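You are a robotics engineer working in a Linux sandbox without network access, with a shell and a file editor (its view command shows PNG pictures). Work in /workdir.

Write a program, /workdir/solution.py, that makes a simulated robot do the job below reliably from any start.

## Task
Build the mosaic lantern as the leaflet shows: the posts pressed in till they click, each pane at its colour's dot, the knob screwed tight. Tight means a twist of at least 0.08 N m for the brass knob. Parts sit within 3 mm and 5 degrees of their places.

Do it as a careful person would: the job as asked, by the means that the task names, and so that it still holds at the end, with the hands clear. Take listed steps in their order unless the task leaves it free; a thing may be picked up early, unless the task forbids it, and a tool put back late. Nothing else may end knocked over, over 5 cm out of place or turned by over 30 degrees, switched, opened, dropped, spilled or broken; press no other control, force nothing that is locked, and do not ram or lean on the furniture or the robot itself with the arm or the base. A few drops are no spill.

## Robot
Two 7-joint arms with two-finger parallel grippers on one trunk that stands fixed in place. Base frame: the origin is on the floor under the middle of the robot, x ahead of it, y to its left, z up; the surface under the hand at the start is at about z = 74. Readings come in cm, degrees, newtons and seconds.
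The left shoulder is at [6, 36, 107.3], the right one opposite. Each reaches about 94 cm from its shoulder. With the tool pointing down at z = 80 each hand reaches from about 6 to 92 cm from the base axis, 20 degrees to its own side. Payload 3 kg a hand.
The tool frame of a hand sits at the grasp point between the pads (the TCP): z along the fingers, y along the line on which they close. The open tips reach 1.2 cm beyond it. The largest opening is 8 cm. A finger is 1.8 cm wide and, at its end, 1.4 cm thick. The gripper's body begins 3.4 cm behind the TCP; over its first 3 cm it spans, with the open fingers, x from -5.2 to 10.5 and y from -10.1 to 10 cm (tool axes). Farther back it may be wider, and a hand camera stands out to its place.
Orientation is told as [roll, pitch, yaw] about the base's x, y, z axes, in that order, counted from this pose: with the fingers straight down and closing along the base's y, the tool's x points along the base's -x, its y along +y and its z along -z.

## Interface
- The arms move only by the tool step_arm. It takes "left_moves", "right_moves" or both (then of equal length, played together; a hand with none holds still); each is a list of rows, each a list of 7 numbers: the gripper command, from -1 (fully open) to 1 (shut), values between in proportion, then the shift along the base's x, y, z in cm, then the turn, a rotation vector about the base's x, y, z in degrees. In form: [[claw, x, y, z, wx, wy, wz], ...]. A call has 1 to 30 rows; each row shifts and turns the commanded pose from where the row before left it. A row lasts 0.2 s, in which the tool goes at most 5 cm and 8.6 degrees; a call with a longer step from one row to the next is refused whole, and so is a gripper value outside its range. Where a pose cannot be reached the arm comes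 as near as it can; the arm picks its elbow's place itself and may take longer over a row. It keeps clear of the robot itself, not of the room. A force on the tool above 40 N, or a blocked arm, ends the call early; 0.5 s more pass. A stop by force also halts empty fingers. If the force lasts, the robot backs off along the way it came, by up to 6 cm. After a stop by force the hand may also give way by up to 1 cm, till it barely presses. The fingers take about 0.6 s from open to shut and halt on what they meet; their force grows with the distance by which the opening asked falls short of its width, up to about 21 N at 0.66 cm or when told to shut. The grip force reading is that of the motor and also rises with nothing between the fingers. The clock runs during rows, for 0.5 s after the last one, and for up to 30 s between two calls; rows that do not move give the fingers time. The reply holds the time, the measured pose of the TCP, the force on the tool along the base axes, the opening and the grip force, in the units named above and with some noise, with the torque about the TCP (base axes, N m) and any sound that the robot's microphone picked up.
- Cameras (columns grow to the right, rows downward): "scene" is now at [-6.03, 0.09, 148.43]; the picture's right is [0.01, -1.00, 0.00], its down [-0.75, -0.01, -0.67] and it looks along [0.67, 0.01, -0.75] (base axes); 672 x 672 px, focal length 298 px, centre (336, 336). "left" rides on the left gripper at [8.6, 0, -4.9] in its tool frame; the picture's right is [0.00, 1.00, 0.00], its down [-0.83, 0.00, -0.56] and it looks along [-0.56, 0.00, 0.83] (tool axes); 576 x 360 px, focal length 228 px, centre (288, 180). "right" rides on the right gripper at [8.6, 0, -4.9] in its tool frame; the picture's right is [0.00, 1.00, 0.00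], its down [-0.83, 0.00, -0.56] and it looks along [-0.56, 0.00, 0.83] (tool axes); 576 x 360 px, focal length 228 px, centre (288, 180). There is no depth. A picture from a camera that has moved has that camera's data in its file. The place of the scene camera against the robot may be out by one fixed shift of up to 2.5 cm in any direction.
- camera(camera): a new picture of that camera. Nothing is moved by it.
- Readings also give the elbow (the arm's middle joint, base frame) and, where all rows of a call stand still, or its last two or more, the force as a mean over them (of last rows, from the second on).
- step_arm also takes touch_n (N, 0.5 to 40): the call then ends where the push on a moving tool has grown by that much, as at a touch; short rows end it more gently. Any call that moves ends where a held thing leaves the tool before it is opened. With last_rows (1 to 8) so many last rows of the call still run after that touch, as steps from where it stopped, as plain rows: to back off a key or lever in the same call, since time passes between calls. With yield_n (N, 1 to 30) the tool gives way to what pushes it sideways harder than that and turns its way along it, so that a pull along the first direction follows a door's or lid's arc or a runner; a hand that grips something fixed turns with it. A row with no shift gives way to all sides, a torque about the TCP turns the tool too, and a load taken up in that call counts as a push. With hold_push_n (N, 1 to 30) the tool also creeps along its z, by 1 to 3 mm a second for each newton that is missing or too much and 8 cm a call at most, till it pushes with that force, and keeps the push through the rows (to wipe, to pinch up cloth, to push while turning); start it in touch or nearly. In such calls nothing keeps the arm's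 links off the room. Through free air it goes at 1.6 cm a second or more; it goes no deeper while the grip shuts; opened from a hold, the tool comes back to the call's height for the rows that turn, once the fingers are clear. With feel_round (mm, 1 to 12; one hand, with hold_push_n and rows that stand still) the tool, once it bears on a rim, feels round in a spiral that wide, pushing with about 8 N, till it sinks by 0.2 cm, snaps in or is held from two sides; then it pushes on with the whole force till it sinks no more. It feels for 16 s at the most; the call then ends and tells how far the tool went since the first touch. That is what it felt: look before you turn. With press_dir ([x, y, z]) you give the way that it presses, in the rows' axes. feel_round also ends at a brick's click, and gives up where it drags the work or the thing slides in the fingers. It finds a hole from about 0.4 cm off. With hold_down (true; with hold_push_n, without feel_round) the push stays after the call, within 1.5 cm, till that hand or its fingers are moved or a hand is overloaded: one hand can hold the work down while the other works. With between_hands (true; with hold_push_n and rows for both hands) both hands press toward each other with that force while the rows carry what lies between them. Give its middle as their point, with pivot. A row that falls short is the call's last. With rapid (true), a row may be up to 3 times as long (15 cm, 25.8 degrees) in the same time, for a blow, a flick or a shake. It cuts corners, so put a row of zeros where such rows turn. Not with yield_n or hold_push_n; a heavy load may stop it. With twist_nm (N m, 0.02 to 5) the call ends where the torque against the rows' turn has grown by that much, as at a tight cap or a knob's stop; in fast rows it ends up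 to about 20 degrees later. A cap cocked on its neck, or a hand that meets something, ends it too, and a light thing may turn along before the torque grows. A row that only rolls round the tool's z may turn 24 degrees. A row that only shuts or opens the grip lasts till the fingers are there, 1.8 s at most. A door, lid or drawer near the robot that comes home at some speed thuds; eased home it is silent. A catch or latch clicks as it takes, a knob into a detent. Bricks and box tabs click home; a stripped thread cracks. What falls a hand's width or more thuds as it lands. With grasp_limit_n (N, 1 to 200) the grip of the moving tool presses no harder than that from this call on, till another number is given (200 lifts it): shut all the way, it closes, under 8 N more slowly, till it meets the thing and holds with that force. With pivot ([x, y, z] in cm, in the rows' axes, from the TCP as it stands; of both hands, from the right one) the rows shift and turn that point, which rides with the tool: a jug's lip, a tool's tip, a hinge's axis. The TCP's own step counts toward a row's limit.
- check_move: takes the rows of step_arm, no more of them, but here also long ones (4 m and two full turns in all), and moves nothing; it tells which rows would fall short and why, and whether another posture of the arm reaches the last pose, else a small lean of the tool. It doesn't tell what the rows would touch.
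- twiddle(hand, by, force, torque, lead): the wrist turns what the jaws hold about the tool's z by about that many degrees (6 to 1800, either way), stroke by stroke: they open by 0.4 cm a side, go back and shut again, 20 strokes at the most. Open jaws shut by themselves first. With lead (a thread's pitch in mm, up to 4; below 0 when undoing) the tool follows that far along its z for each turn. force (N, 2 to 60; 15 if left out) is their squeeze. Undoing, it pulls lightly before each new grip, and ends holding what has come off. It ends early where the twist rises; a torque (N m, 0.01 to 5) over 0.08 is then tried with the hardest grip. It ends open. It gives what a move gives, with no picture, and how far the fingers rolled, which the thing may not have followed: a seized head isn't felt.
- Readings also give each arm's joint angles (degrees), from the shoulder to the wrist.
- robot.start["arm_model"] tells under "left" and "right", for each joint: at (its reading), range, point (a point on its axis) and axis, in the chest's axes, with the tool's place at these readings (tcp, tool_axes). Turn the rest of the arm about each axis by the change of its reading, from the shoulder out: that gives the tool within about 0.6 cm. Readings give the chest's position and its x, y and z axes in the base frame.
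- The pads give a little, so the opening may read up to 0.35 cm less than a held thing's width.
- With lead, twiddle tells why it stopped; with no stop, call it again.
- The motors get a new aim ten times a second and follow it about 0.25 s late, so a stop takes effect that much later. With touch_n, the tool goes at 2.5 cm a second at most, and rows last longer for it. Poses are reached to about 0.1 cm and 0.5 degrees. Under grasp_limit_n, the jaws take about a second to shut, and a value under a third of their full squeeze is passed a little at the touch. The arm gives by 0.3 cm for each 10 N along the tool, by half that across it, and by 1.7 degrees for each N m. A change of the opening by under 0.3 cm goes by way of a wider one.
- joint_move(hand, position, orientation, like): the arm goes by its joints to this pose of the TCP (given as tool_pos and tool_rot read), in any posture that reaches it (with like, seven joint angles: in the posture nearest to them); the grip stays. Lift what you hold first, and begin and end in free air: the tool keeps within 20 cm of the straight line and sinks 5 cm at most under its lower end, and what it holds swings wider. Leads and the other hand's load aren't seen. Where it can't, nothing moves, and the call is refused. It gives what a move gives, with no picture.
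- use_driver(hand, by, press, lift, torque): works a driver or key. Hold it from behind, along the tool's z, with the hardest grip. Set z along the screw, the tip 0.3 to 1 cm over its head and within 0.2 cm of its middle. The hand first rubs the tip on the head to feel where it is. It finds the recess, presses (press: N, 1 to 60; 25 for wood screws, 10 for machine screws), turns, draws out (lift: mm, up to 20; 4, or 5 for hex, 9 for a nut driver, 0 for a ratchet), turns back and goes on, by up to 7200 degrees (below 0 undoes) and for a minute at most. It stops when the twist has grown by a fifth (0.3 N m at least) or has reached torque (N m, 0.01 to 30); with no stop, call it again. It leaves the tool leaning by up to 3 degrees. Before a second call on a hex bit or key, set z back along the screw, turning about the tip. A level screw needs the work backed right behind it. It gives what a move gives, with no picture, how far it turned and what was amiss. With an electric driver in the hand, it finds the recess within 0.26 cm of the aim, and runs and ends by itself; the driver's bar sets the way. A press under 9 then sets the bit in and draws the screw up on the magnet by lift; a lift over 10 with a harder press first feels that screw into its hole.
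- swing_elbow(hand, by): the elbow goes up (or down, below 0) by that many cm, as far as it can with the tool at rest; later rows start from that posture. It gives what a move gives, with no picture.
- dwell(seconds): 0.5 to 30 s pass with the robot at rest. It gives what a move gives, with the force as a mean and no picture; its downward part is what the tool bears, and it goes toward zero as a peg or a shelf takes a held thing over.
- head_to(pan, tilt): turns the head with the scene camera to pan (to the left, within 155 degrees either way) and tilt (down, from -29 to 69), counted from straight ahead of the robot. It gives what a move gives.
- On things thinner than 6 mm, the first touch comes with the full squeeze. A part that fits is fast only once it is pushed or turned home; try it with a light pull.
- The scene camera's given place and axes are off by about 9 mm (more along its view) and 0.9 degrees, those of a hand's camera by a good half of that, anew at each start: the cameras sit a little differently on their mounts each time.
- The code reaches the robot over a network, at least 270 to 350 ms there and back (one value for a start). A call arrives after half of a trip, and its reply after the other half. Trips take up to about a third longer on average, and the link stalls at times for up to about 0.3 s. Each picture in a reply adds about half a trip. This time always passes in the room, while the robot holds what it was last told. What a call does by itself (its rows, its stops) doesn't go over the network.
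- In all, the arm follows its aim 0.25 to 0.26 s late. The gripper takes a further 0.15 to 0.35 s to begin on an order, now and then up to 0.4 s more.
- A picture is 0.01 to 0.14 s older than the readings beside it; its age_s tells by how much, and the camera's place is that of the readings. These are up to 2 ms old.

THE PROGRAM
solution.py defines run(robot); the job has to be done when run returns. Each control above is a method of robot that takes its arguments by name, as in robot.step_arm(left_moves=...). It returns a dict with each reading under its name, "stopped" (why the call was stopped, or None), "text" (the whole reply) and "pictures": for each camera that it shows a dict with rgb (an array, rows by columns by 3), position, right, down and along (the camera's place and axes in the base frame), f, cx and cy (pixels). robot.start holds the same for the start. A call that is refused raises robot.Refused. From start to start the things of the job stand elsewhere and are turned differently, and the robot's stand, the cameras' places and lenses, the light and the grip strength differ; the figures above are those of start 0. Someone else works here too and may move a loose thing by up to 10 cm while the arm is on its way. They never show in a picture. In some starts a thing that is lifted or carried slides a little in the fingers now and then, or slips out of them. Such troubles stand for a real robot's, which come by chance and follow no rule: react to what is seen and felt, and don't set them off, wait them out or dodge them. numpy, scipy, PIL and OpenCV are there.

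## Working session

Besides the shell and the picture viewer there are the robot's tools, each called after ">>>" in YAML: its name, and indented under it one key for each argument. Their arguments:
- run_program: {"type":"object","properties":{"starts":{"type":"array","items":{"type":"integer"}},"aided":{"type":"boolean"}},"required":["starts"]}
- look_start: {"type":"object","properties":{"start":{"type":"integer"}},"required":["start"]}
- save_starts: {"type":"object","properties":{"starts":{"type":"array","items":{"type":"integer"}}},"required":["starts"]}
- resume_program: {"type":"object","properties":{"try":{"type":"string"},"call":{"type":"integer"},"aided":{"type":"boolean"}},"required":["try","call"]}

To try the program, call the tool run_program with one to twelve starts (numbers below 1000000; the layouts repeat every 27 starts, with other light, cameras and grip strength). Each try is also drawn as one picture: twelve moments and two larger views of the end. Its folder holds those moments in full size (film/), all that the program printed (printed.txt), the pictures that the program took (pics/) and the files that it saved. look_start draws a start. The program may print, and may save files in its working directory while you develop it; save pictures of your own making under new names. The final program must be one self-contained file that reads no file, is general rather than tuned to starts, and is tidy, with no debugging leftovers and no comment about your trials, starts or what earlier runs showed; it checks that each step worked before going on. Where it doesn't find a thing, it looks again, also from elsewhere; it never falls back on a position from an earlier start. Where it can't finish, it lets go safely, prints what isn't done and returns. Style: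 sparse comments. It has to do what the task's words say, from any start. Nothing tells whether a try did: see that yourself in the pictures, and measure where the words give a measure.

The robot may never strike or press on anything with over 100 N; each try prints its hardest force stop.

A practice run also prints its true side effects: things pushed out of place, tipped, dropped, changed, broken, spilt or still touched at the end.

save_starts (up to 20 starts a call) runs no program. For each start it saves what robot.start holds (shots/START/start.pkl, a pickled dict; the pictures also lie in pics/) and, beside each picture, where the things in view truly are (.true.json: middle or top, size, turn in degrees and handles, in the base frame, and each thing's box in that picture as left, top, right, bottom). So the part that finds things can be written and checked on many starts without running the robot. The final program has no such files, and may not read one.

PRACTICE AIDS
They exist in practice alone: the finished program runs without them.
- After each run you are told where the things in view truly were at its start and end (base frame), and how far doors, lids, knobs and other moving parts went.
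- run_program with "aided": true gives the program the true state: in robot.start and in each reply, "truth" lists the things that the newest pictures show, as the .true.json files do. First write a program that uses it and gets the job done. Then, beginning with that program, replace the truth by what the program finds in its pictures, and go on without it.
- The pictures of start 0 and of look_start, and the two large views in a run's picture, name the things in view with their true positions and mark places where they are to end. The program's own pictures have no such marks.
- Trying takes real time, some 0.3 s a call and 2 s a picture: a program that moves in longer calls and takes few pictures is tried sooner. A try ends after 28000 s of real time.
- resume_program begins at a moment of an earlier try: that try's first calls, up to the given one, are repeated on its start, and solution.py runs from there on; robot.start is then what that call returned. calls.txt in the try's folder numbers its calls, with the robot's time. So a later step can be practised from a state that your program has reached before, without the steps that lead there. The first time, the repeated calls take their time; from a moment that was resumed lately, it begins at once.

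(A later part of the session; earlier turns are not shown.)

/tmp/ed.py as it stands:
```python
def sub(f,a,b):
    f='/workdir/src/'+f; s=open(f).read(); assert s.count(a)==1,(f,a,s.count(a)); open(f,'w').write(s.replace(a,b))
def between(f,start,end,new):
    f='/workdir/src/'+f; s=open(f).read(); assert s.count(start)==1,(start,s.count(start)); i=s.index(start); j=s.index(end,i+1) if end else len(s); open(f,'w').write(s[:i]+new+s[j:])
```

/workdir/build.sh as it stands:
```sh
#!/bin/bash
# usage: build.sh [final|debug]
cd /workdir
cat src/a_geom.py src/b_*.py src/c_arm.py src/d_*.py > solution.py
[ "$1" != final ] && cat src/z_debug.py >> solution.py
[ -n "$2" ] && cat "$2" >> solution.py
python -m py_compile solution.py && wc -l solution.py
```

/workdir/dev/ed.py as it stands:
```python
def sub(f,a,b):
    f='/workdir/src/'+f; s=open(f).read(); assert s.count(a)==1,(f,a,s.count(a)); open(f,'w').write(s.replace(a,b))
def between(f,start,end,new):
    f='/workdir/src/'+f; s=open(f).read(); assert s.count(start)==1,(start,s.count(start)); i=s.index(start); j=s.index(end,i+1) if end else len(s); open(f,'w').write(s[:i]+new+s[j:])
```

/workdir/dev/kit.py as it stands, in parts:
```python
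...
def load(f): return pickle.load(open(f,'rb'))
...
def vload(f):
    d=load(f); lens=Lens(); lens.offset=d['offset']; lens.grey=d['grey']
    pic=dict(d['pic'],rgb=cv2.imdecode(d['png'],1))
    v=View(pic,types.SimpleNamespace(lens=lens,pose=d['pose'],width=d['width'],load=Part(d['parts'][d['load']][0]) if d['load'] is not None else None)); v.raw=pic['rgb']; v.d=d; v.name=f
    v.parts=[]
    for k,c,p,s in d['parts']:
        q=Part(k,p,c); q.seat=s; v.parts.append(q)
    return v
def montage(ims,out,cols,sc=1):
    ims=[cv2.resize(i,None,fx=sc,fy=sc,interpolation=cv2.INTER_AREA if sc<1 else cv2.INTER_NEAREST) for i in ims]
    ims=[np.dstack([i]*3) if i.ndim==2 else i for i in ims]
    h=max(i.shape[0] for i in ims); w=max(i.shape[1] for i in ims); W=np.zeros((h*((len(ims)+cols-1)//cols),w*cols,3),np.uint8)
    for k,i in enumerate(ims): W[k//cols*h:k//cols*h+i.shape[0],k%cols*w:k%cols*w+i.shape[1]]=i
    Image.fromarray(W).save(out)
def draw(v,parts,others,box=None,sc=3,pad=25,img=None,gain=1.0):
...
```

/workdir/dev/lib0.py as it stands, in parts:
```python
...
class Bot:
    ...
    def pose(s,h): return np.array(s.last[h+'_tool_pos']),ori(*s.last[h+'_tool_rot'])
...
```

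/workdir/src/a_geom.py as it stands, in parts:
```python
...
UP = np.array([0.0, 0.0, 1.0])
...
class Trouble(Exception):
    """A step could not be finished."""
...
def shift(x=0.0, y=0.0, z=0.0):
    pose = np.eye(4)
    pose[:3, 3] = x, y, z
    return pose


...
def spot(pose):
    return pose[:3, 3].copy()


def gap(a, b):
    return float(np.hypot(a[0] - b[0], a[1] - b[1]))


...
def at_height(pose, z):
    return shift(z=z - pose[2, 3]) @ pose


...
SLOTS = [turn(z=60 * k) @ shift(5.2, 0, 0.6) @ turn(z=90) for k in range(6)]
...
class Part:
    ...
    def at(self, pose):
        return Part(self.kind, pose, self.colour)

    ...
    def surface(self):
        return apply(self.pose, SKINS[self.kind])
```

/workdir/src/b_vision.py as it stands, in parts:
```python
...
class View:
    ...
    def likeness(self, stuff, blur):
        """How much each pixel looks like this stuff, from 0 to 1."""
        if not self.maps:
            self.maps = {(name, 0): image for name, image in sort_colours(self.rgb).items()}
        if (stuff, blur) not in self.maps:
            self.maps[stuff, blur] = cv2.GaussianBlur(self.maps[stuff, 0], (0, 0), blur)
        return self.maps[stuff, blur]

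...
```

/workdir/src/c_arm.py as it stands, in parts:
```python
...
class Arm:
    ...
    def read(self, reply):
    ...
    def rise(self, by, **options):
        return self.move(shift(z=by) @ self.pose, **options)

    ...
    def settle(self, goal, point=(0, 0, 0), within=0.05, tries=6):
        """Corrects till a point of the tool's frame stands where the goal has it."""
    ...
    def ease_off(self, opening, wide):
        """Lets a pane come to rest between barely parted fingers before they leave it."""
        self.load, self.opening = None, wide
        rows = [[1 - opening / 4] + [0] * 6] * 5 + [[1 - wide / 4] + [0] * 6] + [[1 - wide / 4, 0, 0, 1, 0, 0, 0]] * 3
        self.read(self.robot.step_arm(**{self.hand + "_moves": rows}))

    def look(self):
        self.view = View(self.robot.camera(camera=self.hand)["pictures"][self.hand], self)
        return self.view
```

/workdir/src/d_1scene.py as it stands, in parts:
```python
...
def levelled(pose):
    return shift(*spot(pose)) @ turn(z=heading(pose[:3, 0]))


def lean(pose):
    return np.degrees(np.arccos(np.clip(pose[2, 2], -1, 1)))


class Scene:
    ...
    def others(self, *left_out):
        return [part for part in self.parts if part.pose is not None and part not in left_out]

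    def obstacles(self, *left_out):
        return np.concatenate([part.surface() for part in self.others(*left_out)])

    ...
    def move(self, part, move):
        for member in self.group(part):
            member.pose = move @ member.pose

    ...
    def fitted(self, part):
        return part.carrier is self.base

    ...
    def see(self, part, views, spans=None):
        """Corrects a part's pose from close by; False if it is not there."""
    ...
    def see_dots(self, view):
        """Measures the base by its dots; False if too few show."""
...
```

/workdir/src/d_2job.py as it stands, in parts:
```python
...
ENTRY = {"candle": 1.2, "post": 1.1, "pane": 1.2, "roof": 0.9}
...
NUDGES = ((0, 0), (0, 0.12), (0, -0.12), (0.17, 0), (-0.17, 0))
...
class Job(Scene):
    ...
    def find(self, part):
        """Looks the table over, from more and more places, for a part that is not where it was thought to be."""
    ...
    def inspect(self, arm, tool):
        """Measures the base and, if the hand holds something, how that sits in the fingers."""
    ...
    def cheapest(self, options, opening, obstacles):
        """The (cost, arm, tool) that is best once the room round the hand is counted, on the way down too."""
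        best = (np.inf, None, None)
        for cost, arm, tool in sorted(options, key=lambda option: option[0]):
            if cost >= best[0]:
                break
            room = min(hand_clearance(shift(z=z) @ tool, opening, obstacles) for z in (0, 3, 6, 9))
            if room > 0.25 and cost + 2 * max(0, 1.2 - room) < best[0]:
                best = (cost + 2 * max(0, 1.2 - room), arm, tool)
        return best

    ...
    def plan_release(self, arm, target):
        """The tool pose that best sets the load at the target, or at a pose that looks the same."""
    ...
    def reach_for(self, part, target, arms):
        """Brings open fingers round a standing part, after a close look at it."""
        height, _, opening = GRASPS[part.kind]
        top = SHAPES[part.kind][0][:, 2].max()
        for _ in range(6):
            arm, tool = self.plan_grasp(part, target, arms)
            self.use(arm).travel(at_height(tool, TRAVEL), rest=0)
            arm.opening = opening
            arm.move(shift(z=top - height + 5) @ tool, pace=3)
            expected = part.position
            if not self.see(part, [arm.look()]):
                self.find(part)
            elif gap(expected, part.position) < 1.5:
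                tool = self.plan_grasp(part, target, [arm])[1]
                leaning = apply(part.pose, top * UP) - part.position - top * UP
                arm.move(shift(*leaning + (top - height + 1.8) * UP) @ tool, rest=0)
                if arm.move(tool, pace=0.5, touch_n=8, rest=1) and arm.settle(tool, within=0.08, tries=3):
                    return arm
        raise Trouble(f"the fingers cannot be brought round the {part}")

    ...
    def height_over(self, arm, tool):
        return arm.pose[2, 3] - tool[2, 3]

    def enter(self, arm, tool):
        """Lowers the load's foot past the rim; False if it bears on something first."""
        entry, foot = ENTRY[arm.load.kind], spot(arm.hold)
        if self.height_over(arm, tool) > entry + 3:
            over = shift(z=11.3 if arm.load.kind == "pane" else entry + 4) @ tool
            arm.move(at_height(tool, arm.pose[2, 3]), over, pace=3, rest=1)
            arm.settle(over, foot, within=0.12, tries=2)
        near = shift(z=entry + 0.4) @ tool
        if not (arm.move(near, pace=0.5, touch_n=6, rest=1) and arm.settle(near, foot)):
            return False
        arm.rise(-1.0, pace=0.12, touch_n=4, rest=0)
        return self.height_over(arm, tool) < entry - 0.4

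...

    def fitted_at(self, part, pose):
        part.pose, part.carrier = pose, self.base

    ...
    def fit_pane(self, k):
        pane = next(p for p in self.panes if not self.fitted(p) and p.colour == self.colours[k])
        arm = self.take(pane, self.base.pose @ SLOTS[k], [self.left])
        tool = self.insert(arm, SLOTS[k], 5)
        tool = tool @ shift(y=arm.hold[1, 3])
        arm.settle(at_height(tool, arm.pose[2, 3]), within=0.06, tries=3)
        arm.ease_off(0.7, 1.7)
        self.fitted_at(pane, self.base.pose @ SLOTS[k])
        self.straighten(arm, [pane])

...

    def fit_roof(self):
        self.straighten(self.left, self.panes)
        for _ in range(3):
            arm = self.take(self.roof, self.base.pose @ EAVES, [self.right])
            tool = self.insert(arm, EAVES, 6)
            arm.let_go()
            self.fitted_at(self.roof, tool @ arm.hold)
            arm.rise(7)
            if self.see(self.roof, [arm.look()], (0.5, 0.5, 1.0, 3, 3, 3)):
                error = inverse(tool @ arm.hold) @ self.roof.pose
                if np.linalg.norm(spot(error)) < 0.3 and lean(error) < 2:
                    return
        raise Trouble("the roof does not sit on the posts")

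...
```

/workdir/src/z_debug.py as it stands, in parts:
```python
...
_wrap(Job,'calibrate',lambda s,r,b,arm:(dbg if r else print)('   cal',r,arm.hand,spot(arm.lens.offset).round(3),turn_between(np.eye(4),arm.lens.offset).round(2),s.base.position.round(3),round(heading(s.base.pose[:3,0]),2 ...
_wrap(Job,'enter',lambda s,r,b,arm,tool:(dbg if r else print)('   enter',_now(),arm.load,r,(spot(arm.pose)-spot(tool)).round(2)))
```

```bash
cd /workdir; cut -c1-200 runs/020_start10/log.txt | sed -n '/^13[0-9]\./,/^200/p' | head -70; echo; cut -c1-200 runs/020_start10/log.txt | tail -18
```

```text
131.9 l reach_for<take<fit_post p[63.29, 26.83, 86.86] r[0.1, 0.2, -6.8] F[0.1, 0.9, -0.1] w2.41 j4 120.7 j7 8.0 
134.8 l reach_for<take<fit_post p[63.5, 26.92, 82.74] r[0.1, 0.1, -6.8] F[0.0, -0.8, -0.2] w2.41 j4 119.8 j7 10.0 
136.0 l settle<reach_for<take<fit_post p[63.53, 26.81, 82.72] r[0.1, 0.1, -6.8] F[-0.2, -0.1, -0.7] w2.41 j4 119.8 j7 10.1 
137.3 l settle<reach_for<take<fit_post p[63.53, 26.82, 82.72] r[0.1, 0.1, -6.8] F[0.5, -0.5, 0.5] w2.41 j4 119.8 j7 10.1 
138.5 l settle<reach_for<take<fit_post p[63.36, 26.82, 82.73] r[0.1, 0.1, -6.8] F[0.1, -0.5, -0.4] w2.41 j4 120.1 j7 10.2 
140.0 l jaws<take<fit_post p[63.36, 26.83, 82.73] r[-0.4, 0.0, -6.8] F[1.0, 0.2, 0.3] w1.01 j4 120.2 j7 9.6 
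141.7 l take<fit_post p[63.33, 26.9, 85.12] r[-0.4, 0.1, -6.8] F[-0.4, 0.0, -0.7] w1.01 j4 120.6 j7 8.7 
145.6 l travel<inspect<insert<fit_post p[72.1, 6.35, 98.11] r[-0.3, -0.1, -30.2] F[-1.0, 0.2, -0.4] w1.01 j4 78.8 j7 0.9 
   PIC 19 inspect
   held 145.6 post True q0.69 [ 0.   -0.02  0.  ] ERR [0.04 0.03 0.03] tilt 0.1/0
   dots 145.6 True [68.242  3.785 74.   ] -0.11 ERR [0.04 0.04 0.  ] tilt 0.0/0
148.4 l enter<insert<fit_post p[73.21, 0.97, 87.81] r[-0.3, -0.1, -30.2] F[0.7, 0.6, -1.2] w1.01 j4 69.5 j7 4.7 
149.8 l settle<enter<insert<fit_post p[73.41, 0.86, 87.84] r[-0.3, -0.2, -30.2] F[-0.8, 0.4, -0.1] w1.01 j4 68.5 j7 4.6 
152.4 l enter<insert<fit_post p[73.45, 0.77, 84.11] r[-0.3, -0.1, -30.2] F[0.5, 0.3, -0.7] w1.01 j4 67.9 j7 4.8 
153.7 l settle<enter<insert<fit_post p[73.36, 0.86, 84.24] r[-0.3, -0.2, -30.2] F[-0.4, -0.4, -1.2] w1.01 j4 68.5 j7 4.8 
156.6 l enter<insert<fit_post p[73.37, 0.78, 83.58] r[-0.3, 0.0, -30.2] F[-0.1, 0.4, -0.2] w1.01 j4 68.0 j7 4.8 stopped in row 9 (left hand): TOUCH
   enter 156.6 post False [-0.02 -0.06  0.85]
158.1 l insert<fit_post p[73.35, 0.77, 84.05] r[-0.3, -0.1, -30.2] F[0.4, -0.2, -0.3] w1.01 j4 68.3 j7 4.8 
159.3 l enter<insert<fit_post p[73.51, 0.94, 84.21] r[-0.6, 0.3, -29.7] F[0.5, 0.5, -0.3] w1.01 j4 67.4 j7 4.8 
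162.1 l enter<insert<fit_post p[73.5, 0.94, 83.63] r[-0.7, 0.3, -29.7] F[0.3, -0.5, -0.6] w1.01 j4 67.3 j7 4.8 stopped in row 9 (left hand): TOUCH
   enter 162.1 post False [0.05 0.   0.9 ]
163.6 l insert<fit_post p[73.49, 0.96, 84.03] r[-0.5, 0.3, -29.7] F[-0.2, -0.1, -1.0] w1.01 j4 67.5 j7 4.8 
164.8 l enter<insert<fit_post p[73.34, 0.77, 84.22] r[-0.3, -0.2, -30.2] F[-0.2, -0.1, -0.1] w1.01 j4 68.4 j7 4.8 
166.1 l settle<enter<insert<fit_post p[73.32, 0.68, 84.18] r[-0.3, -0.1, -30.2] F[0.3, -0.9, -1.1] w1.01 j4 68.2 j7 4.8 
168.8 l enter<insert<fit_post p[73.36, 0.73, 83.56] r[-0.1, -0.1, -30.2] F[-0.7, 0.7, 0.2] w1.01 j4 68.1 j7 4.9 stopped in row 9 (left hand): TOUCH
   enter 168.8 post False [ 0.03 -0.    0.83]
170.3 l insert<fit_post p[73.35, 0.69, 84.05] r[-0.3, -0.1, -30.2] F[-0.4, 0.4, 0.4] w1.01 j4 68.2 j7 4.8 
171.6 l enter<insert<fit_post p[73.24, 0.88, 84.23] r[-0.5, 0.2, -30.2] F[0.0, -0.1, 0.6] w1.01 j4 68.4 j7 4.6 
172.9 l settle<enter<insert<fit_post p[73.27, 0.99, 84.28] r[-0.5, 0.1, -30.2] F[-0.5, 0.2, 0.5] w1.01 j4 68.8 j7 4.5 
174.1 l settle<enter<insert<fit_post p[73.25, 0.88, 84.27] r[-0.5, 0.1, -30.2] F[-0.8, -0.1, 0.5] w1.01 j4 68.5 j7 4.6 
176.7 l enter<insert<fit_post p[73.19, 0.91, 83.82] r[-0.5, 0.1, -30.2] F[0.1, 0.2, 0.3] w1.01 j4 68.8 j7 4.6 stopped in row 8 (left hand): TOUCH
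   enter 176.7 post False [-0.05 -0.01  1.09]
178.1 l insert<fit_post p[73.18, 0.93, 84.27] r[-0.5, 0.1, -30.2] F[-0.5, 0.3, -0.7] w1.01 j4 69.0 j7 4.6 
179.3 l enter<insert<fit_post p[73.55, 0.79, 84.26] r[-0.5, 0.1, -29.7] F[-0.2, 0.3, -0.9] w1.01 j4 67.1 j7 4.8 
181.8 l enter<insert<fit_post p[73.56, 0.75, 83.69] r[-0.5, 0.2, -29.7] F[-0.2, 0.5, -0.2] w1.01 j4 66.9 j7 4.8 stopped in row 9 (left hand): TOUCH
   enter 181.8 post False [ 0.02 -0.    0.96]
183.3 l insert<fit_post p[73.53, 0.76, 84.21] r[-0.3, -0.2, -29.7] F[0.3, 0.1, -0.1] w1.01 j4 67.8 j7 5.0 
184.7 l insert<fit_post p[73.57, 0.79, 86.25] r[-0.3, -0.2, -29.6] F[0.6, -0.6, -1.0] w1.01 j4 67.8 j7 4.9 
187.3 l travel<inspect<insert<fit_post p[72.09, 6.28, 97.98] r[-0.4, 0.1, -30.3] F[0.0, 0.0, -0.7] w1.01 j4 78.5 j7 0.1 
   PIC 20 inspect
   held 187.3 post True q0.72 [-0.    0.02  0.  ] ERR [0.07 0.04 0.  ] tilt 0.1/1
   dots 187.3 True [68.217  3.749 74.   ] -0.09 ERR [0.05 0.09 0.  ] tilt 0.0/0
190.1 l enter<insert<fit_post p[73.37, 0.81, 87.65] r[-0.4, 0.1, -30.3] F[0.0, -1.2, -0.3] w1.01 j4 68.2 j7 3.8 
191.4 l settle<enter<insert<fit_post p[73.35, 0.78, 87.79] r[-0.4, 0.1, -30.3] F[-0.6, 0.3, -0.4] w1.01 j4 68.2 j7 3.7 
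194.0 l enter<insert<fit_post p[73.36, 0.87, 84.38] r[-0.4, 0.1, -29.8] F[0.3, -0.1, -0.5] w1.01 j4 68.3 j7 4.3 
195.2 l settle<enter<insert<fit_post p[73.43, 0.81, 84.21] r[-0.4, 0.1, -29.8] F[0.7, -0.3, -0.2] w1.01 j4 67.7 j7 4.3 
197.9 l enter<insert<fit_post p[73.41, 0.87, 83.24] r[-0.4, 0.1, -29.8] F[0.0, -0.7, -0.3] w1.01 j4 67.8 j7 4.3 
   enter 197.9 post True [0.03 0.05 0.51]
200.9 l insert<fit_post p[73.35, 0.82, 82.72] r[-0.3, -0.2, -29.8] F[-1.1, 0.5, 0.4] w1.01 j4 68.3 j7 4.5 heard: snap stopped in row 10 (left hand): TOUCH

387.5 l settle<enter<insert<fit_post p[63.14, 6.9, 84.34] r[-0.1, 0.1, -29.7] F[0.4, -0.9, 0.2] w1.03 j4 106.1 j7 6.3 
388.8 l settle<enter<insert<fit_post p[63.12, 6.79, 84.22] r[-0.1, 0.1, -29.7] F[-0.8, 0.9, -0.4] w1.03 j4 105.9 j7 6.4 
391.4 l enter<insert<fit_post p[63.1, 6.84, 83.3] r[-0.1, 0.0, -29.7] F[1.1, -0.5, -0.5] w1.03 j4 106.0 j7 6.7 
   enter 391.4 post True [-0.01  0.02  0.47]
394.2 l insert<fit_post p[63.12, 6.81, 82.82] r[-0.1, 0.0, -29.7] F[-0.2, -0.1, 1.1] w1.03 j4 105.9 j7 6.8 heard: snap stopped in row 10 (left hand): TOUCH
395.6 l jaws<let_go<fit_post p[63.02, 6.85, 82.81] r[-0.1, 0.0, -29.7] F[-0.3, 0.9, -0.6] w2.23 j4 106.1 j7 6.8 
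398.5 l travel<reach_for<take<fit_pane p[82.91, 24.86, 97.72] r[0.0, -4.8, 0.2] F[-0.1, -1.1, -0.2] w2.23 j4 64.7 j7 11.8 
400.3 l reach_for<take<fit_pane p[82.83, 24.79, 89.16] r[0.0, -4.8, 0.3] F[-0.1, 0.5, 0.0] w1.72 j4 68.8 j7 12.4 
   PIC 31 reach_for
   see 400.3 rack True q0.62 [ 0.08 -0.15  0.  ] lean 0.0 
   see 400.3 yellow pane True q0.78 [0.03 0.02 0.  ] lean 2.0 ERR [ 0.04 -0.03 -0.  ] tilt 2.0/2
Not done: no hand can get at the yellow pane
402.6 l overview p[82.81, 24.75, 97.34] r[0.0, -5.0, 0.3] F[0.0, -0.1, -0.3] w1.72 j4 66.0 j7 11.8 
405.1 l travel<overview p[58.08, 19.04, 104.12] r[0.1, 0.0, 0.1] F[0.6, 0.3, -0.5] w8.0 j4 120.9 j7 18.5 
   PIC 32 overview
406.6 r overview p[47.71, -42.02, 103.63] r[0.0, 0.0, 0.1] F[0.1, 0.2, 0.4] w8.01 j4 144.8 j7 -12.2 
409.1 r travel<overview p[58.05, -18.84, 104.04] r[0.0, 0.0, 0.1] F[0.6, 0.0, 0.2] w8.01 j4 121.0 j7 19.0 
   PIC 33 overview
```

```bash
cd /workdir && cut -c1-200 runs/020_start11/log.txt | tail -42; ls runs/020_start11 | tail -8
```

```text
   PIC 29 inspect
   held 344.3 post True q0.54 [0.   0.05 0.  ] ERR [0.04 0.05 0.02] tilt 0.3/0
   dots 344.3 True [65.338 -1.81  74.   ] 54.26 ERR [-0.01  0.13  0.  ] tilt 0.0/0
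347.4 l enter<insert<fit_post p[60.42, 1.65, 87.8] r[0.1, -0.3, -36.0] F[0.6, 0.0, -0.3] w1.02 j4 105.7 j7 8.4 
350.1 l enter<insert<fit_post p[60.61, 1.74, 83.97] r[0.1, -0.3, -35.9] F[0.4, -0.2, -1.0] w1.02 j4 105.2 j7 9.4 
351.4 l settle<enter<insert<fit_post p[60.38, 1.8, 84.19] r[-0.2, 0.1, -35.9] F[-1.1, 0.0, -0.7] w1.02 j4 105.4 j7 9.2 
352.6 l settle<enter<insert<fit_post p[60.48, 1.79, 84.18] r[-0.2, 0.1, -35.9] F[0.0, 0.0, -1.0] w1.02 j4 105.2 j7 9.1 
355.4 l enter<insert<fit_post p[60.49, 1.76, 83.12] r[0.0, 0.3, -35.9] F[-0.6, 2.3, -0.2] w1.02 j4 104.7 j7 9.5 
   enter 355.4 post True [0.01 0.03 0.48]
358.2 l insert<fit_post p[60.46, 1.81, 82.63] r[-0.1, 0.0, -35.9] F[-2.0, 1.6, 0.9] w1.02 j4 105.1 j7 9.6 heard: snap stopped in row 10 (left hand): TOUCH
359.7 l jaws<let_go<fit_post p[60.55, 1.67, 82.65] r[-0.2, 0.0, -35.9] F[0.2, 0.4, -1.1] w2.24 j4 104.7 j7 9.6 
362.9 l travel<reach_for<take<fit_pane p[82.7, 10.48, 97.5] r[0.3, -14.9, -0.1] F[0.6, -0.4, -0.1] w2.24 j4 65.7 j7 27.2 
364.8 l reach_for<take<fit_pane p[82.66, 10.38, 89.31] r[-0.2, -14.9, 0.6] F[-0.3, 1.0, -0.1] w1.7 j4 68.1 j7 29.2 
   PIC 30 reach_for
   see 364.8 rack True q0.53 [0.24 0.13 0.  ] lean 0.0 
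   see 364.8 yellow pane True q0.57 [0.02 0.13 0.  ] lean 1.1 ERR [ 0.13  0.07 -0.  ] tilt 1.1/2
366.9 l reach_for<take<fit_pane p[82.74, 10.32, 86.13] r[0.4, -15.0, -0.1] F[0.1, 0.9, -0.7] w1.7 j4 67.2 j7 29.3 
369.4 l reach_for<take<fit_pane p[83.01, 10.58, 82.89] r[-0.2, -15.0, 0.1] F[-0.8, 0.2, 0.2] w1.7 j4 65.4 j7 29.0 
370.7 l settle<reach_for<take<fit_pane p[82.8, 10.5, 82.8] r[-0.2, -15.0, 0.0] F[-0.4, 0.1, 0.3] w1.7 j4 66.2 j7 30.2 
372.2 l jaws<take<fit_pane p[82.8, 10.55, 82.8] r[0.0, -15.0, 0.0] F[0.4, 1.8, -0.1] w0.35 j4 66.1 j7 30.2 
373.9 l take<fit_pane p[82.69, 10.56, 85.31] r[-0.2, -15.0, 0.1] F[-0.6, 0.7, 0.0] w0.36 j4 67.7 j7 29.9 
377.9 l travel<inspect<insert<fit_pane p[69.1, -8.9, 97.91] r[-0.1, -15.0, 24.3] F[0.5, -1.4, -0.4] w0.36 j4 70.0 j7 71.7 
   PIC 31 inspect
   held 377.9 yellow pane True q0.53 [-0.19 -0.    0.  ] ERR [-0.03  0.06  0.01] tilt 0.1/0
   dots 377.9 True [65.411 -1.766 74.   ] 54.37 ERR [0.02 0.06 0.  ] tilt 0.0/0
381.2 l enter<insert<fit_pane p[63.1, 3.0, 94.28] r[-0.1, -15.1, 24.3] F[-0.4, -0.4, -0.7] w0.36 j4 107.7 j7 72.6 
386.3 l enter<insert<fit_pane p[63.22, 2.89, 84.68] r[-0.1, -15.1, 24.3] F[0.0, 0.2, -0.3] w0.36 j4 107.4 j7 77.5 
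387.5 l settle<enter<insert<fit_pane p[63.11, 2.95, 84.61] r[-0.1, -15.0, 24.3] F[0.1, -0.5, 0.0] w0.36 j4 107.7 j7 77.7 
390.2 l enter<insert<fit_pane p[63.14, 2.93, 83.71] r[-0.1, -15.1, 24.3] F[0.9, 0.6, 0.2] w0.36 j4 107.4 j7 78.1 
   enter 390.2 yellow pane True [0.02 0.02 0.71]
392.4 l insert<fit_pane p[63.09, 2.92, 82.98] r[-0.1, -15.0, 24.3] F[-0.2, -0.6, 0.6] w0.36 j4 107.3 j7 78.4 stopped in row 7 (left hand): TOUCH
395.5 l ease_off<fit_pane p[63.16, 2.98, 86.07] r[-0.1, -15.1, 24.3] F[-0.2, -0.1, 0.3] w1.74 j4 108.0 j7 76.7 
397.2 l straighten<fit_pane p[63.2, 2.91, 92.99] r[-0.1, -15.0, 24.3] F[0.7, 0.6, 0.3] w1.74 j4 107.7 j7 72.9 
   PIC 32 straighten
   see 397.2 yellow pane False q0.04 [0. 0. 0.] lean 0.0 ERR [-0.01  0.37  0.  ] tilt 0.0/4
Not done: a yellow pane does not stand in its slot
399.9 l overview p[63.17, 2.86, 97.47] r[-0.1, -15.0, 24.3] F[0.5, 0.5, -0.8] w1.74 j4 106.5 j7 70.7 
402.9 l travel<overview p[57.99, 18.99, 103.84] r[0.2, 0.1, -0.3] F[0.2, 0.3, -0.2] w7.95 j4 121.2 j7 18.2 
   PIC 33 overview
404.5 r overview p[48.14, -42.1, 103.96] r[0.1, 0.0, 0.1] F[0.7, -0.5, 0.4] w4.88 j4 143.7 j7 -13.7 
407.0 r travel<overview p[58.02, -19.12, 104.02] r[0.1, 0.0, 0.0] F[0.1, -0.8, -0.6] w8.01 j4 121.2 j7 18.7 
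   PIC 34 overview
v027_inspect.pkl
v028_reach_for.pkl
v029_inspect.pkl
v030_reach_for.pkl
v031_inspect.pkl
v032_straighten.pkl
v033_overview.pkl
v034_overview.pkl
```

```bash
cd /workdir && cat > /tmp/t.py <<'E'
exec(open('/workdir/dev/kit.py').read())
v=vload('runs/020_start11/v032_straighten.pkl')
p=[q for q in v.parts if q.kind=='pane' and q.seat==0][0]; others=[q for q in v.parts if q is not p]
ims=[draw(v,[p],others,(240,240),3),draw(v,[p],others,(240,240),3,img=v.likeness('yellow',1))]
montage(ims,'/tmp/a.png',2)
E
python /tmp/t.py
```

```text
(no output)
```

View /tmp/a.png

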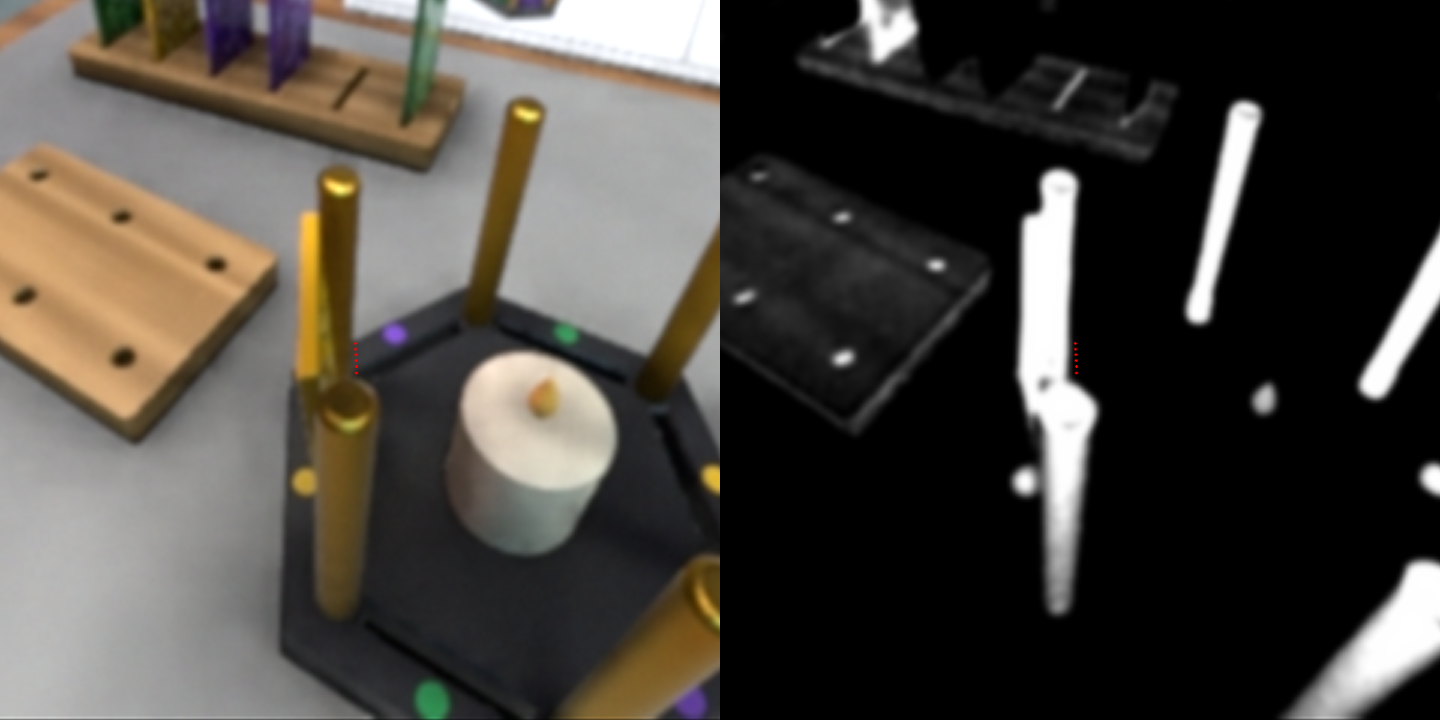

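```bash
cd /workdir && python - <<'E'
exec(open('/workdir/dev/ed.py').read())
between('d_2job.py','    def enter(self, arm, tool):','    def fitted_at(','''    def enter(self, arm, tool, force):
        """Lowers the load's foot past the rim and presses it home; False if it bears on something first."""
        entry, foot = ENTRY[arm.load.kind], spot(arm.hold)
        if self.height_over(arm, tool) > entry + 3:
            over = shift(z=11.3 if arm.load.kind == "pane" else entry + 4) @ tool
            arm.move(at_height(tool, arm.pose[2, 3]), over, pace=3, rest=1)
            arm.settle(over, foot, within=0.12, tries=2)
        near = shift(z=entry + 0.4) @ tool
        if not (arm.move(near, pace=0.5, touch_n=6, rest=1) and arm.settle(near, foot)):
            return False
        for _ in range(3):
            arm.rise(-self.height_over(arm, tool) - 0.03 * force - 0.5, pace=0.15, touch_n=force, rest=0)
            if not 0.4 < self.height_over(arm, tool) < entry - 0.15:
                break
        return self.height_over(arm, tool) <= 0.4

    def insert(self, arm, seat, force):
        """Sets the load into its seat in the base."""
        part = arm.load
        for _ in range(5):
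            self.inspect(arm, self.plan_release(arm, self.base.pose @ seat))
            tool = self.plan_release(arm, self.base.pose @ seat)
            for nudge in NUDGES:
                if self.enter(arm, shift(*tool[:3, :2] @ nudge * (1, 1, 0)) @ tool, force):
                    return tool
                if not -0.3 < self.height_over(arm, tool) - ENTRY[part.kind] < 0.5:
                    break
                arm.rise(0.5)
            arm.rise(2, pace=0.8, rest=0)
        raise Trouble(f"the {part} does not go in")

''')
between('d_2job.py','''        self.straighten(arm, [pane])''','    def fit_roof','''        self.straighten(arm)

    def straighten(self, arm):
        """A pane can tip over to one side of its slot; the fingers stand it up again."""
        panes = [pane for pane in self.panes if self.fitted(pane)]
        for _ in range(10):
            above = arm.pose.copy()
            above[:3, 3] = self.base.position + 20 * UP + 1.5 * levelled(above)[:3, 0]
            arm.move(at_height(arm.pose, above[2, 3]), above)
            view = arm.look()
            self.see_dots(view)
            for pane in panes:
                pane.pose = min((self.base.pose @ slot for slot in SLOTS), key=lambda p: gap(spot(p), pane.position))
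                if not self.see(pane, [view], (0, 0, 0, 5.5, 0, 0)):
                    raise Trouble(f"a {pane} does not stand in its slot")
            pane = max(panes, key=lambda p: lean(p.pose))
            if lean(pane.pose) < 1.8:
                return
            self.reach_for(pane, levelled(pane.pose), [arm]).ease_off(0.6, 1.7)
        raise Trouble(f"a {pane} keeps leaning")

''')
sub('d_2job.py','''        self.straighten(self.left, self.panes)
''','')
sub('d_2job.py','''            if not self.see(part, [arm.look()]):
                self.find(part)''','''            if not (self.fitted(part) or self.see(part, [arm.look()])):
                self.find(part)''')
sub('d_2job.py','room > 0.25 and','room > 0.1 and')
sub('d_1scene.py','''        return np.concatenate([part.surface() for part in self.others(*left_out)])''','''        parts = [part.at(levelled(part.pose)) if part.upright else part for part in self.others(*left_out)]
        return np.concatenate([part.surface() for part in parts])''')
sub('z_debug.py',"lambda s,r,b,arm,tool:","lambda s,r,b,arm,tool,force:")
E
./build.sh debug
```

```text
1270 solution.py
```

>>> run_program:
  starts: [10,11]
  aided: true

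```text
start 10: the program ran to its end; ended at 867 s after 366 calls; force stops 0; side effects: none; picture: runs/021_start10/film.png
truly, at the start (base frame, cm): lantern base middle [76.0, 4.0, 74.9], turned -90.0 degrees; pillar candle middle [58.4, -6.4, 77.3], turned 135.0 degrees; lantern roof middle [79.4, -11.3, 77.2], turned -90.0 degrees; yellow mosaic pane middle [82.9, 35.4, 79.4], turned 0.0 degrees; green mosaic pane middle [82.9, 39.0, 79.4], turned 0.0 degrees; purple mosaic pane middle [82.9, 31.8, 79.4], turned 0.0 degrees; yellow mosaic pane middle [82.9, 24.6, 79.4], turned 0.0 degrees; green mosaic pane middle [82.9, 21.0, 79.4], turned 0.0 degrees; purple mosaic pane middle [82.9, 28.2, 79.4], turned 0.0 degrees; brass knob middle [57.6, -17.4, 75.3], turned 54.0 degrees; brass post middle [64.8, 36.7, 79.8], turned -97.0 degrees; brass post middle [64.1, 31.8, 79.8], turned -97.0 degrees; brass post middle [63.5, 26.8, 79.8], turned -97.0 degrees; brass post middle [69.7, 36.1, 79.8], turned -97.0 degrees; brass post middle [69.1, 31.1, 79.8], turned -97.0 degrees; brass post middle [68.5, 26.2, 79.8], turned -97.0 degrees
truly, at the end (base frame, cm): lantern base middle [68.2, 3.9, 74.9], turned -90.0 degrees; lantern roof middle [68.1, 4.0, 87.4], turned -89.0 degrees; yellow mosaic pane middle [70.7, -0.6, 79.6], turned 30.0 degrees; green mosaic pane middle [62.9, 4.0, 79.6], turned -90.0 degrees; purple mosaic pane middle [65.5, -0.6, 79.6], turned -30.0 degrees; yellow mosaic pane middle [65.6, 8.5, 79.6], turned 30.0 degrees; brass knob middle [68.1, 4.0, 91.2], turned 55.0 degrees; brass post middle [68.1, -2.1, 79.9], turned -120.0 degrees; brass post middle [63.0, 7.0, 79.9], turned -120.0 degrees; brass post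 middle [63.0, 1.0, 79.9], turned -105.0 degrees; brass post middle [68.2, 9.9, 79.9], turned -90.0 degrees; post holder middle [66.6, 31.5, 74.9], turned -97.0 degrees; lithium cell middle [68.9, -36.1, 75.9], turned -90.0 degrees; lithium cell middle [68.9, -40.3, 75.9], turned 90.0 degrees; cell holder middle [68.9, -40.3, 74.7], turned -90.0 degrees; lithium cell middle [68.9, -44.5, 75.9], turned -90.0 degrees
   dots 562.9 False [68.162  3.951 74.   ] -0.12 ERR [0.01 0.06 0.  ] tilt 0.0/0
   dots 579.0 False [68.162  3.951 74.   ] -0.12 ERR [0.01 0.06 0.  ] tilt 0.0/0
   dots 582.1 False [68.162  3.951 74.   ] -0.12 ERR [0.01 0.06 0.  ] tilt 0.0/0
   dots 607.2 False [68.162  4.008 74.   ] -0.03 ERR [0.04 0.01 0.  ] tilt 0.0/0
   dots 624.0 False [68.162  4.008 74.   ] -0.03 ERR [0.04 0.01 0.  ] tilt 0.0/0

start 11: the program ran to its end; ended at 99 s after 44 calls; force stops 0; side effects: none; picture: runs/021_start11/film.png
truly, at the start (base frame, cm): lantern base middle [74.7, -5.9, 74.9], turned -97.0 degrees; pillar candle middle [58.2, 2.5, 77.3], turned 58.0 degrees; lantern roof middle [76.6, -28.2, 77.2], turned -70.0 degrees; yellow mosaic pane middle [82.9, 21.3, 79.4], turned 0.0 degrees; green mosaic pane middle [82.9, 24.9, 79.4], turned 0.0 degrees; purple mosaic pane middle [82.9, 17.7, 79.4], turned 0.0 degrees; yellow mosaic pane middle [82.9, 10.5, 79.4], turned 0.0 degrees; green mosaic pane middle [82.9, 6.9, 79.4], turned 0.0 degrees; purple mosaic pane middle [82.9, 14.1, 79.4], turned 0.0 degrees; brass knob middle [60.0, -17.1, 75.3], turned 172.0 degrees; brass post middle [65.6, 21.2, 79.8], turned -98.0 degrees; brass post middle [64.9, 16.2, 79.8], turned -98.0 degrees; brass post middle [64.3, 11.3, 79.8], turned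 -98.0 degrees; brass post middle [70.6, 20.5, 79.8], turned -98.0 degrees; brass post middle [69.9, 15.6, 79.8], turned -98.0 degrees; brass post middle [69.2, 10.6, 79.8], turned -98.0 degrees
truly, at the end (base frame, cm): lantern base middle [74.7, -5.9, 74.9], turned -97.0 degrees; pillar candle middle [59.2, 1.7, 77.3], turned 55.0 degrees; lantern roof middle [76.6, -28.2, 77.2], turned -70.0 degrees; yellow mosaic pane middle [82.9, 21.3, 79.4], turned 0.0 degrees; green mosaic pane middle [82.9, 24.9, 79.4], turned 0.0 degrees; purple mosaic pane middle [82.9, 17.7, 79.4], turned 0.0 degrees; yellow mosaic pane middle [82.9, 10.5, 79.4], turned 0.0 degrees; green mosaic pane middle [82.9, 6.9, 79.4], turned 0.0 degrees; purple mosaic pane middle [82.9, 14.1, 79.4], turned 0.0 degrees; brass knob middle [60.0, -17.1, 75.3], turned 172.0 degrees; brass post middle [65.6, 21.2, 79.8], turned -98.0 degrees; brass post middle [64.9, 16.2, 79.8], turned -98.0 degrees; brass post middle [64.3, 11.3, 79.8], turned -98.0 degrees; brass post middle [70.6, 20.5, 79.8], turned -98.0 degrees; brass post middle [69.9, 15.6, 79.8], turned -98.0 degrees; brass post middle [69.2, 10.6, 79.8], turned -98.0 degrees
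!!STOP 90.8 travel<inspect<insert<fit_candle stopped in row 7 (right hand): the held thing left the tool; the commanded pose is now the measured one
Not done: the candle slipped out of the fingers
```

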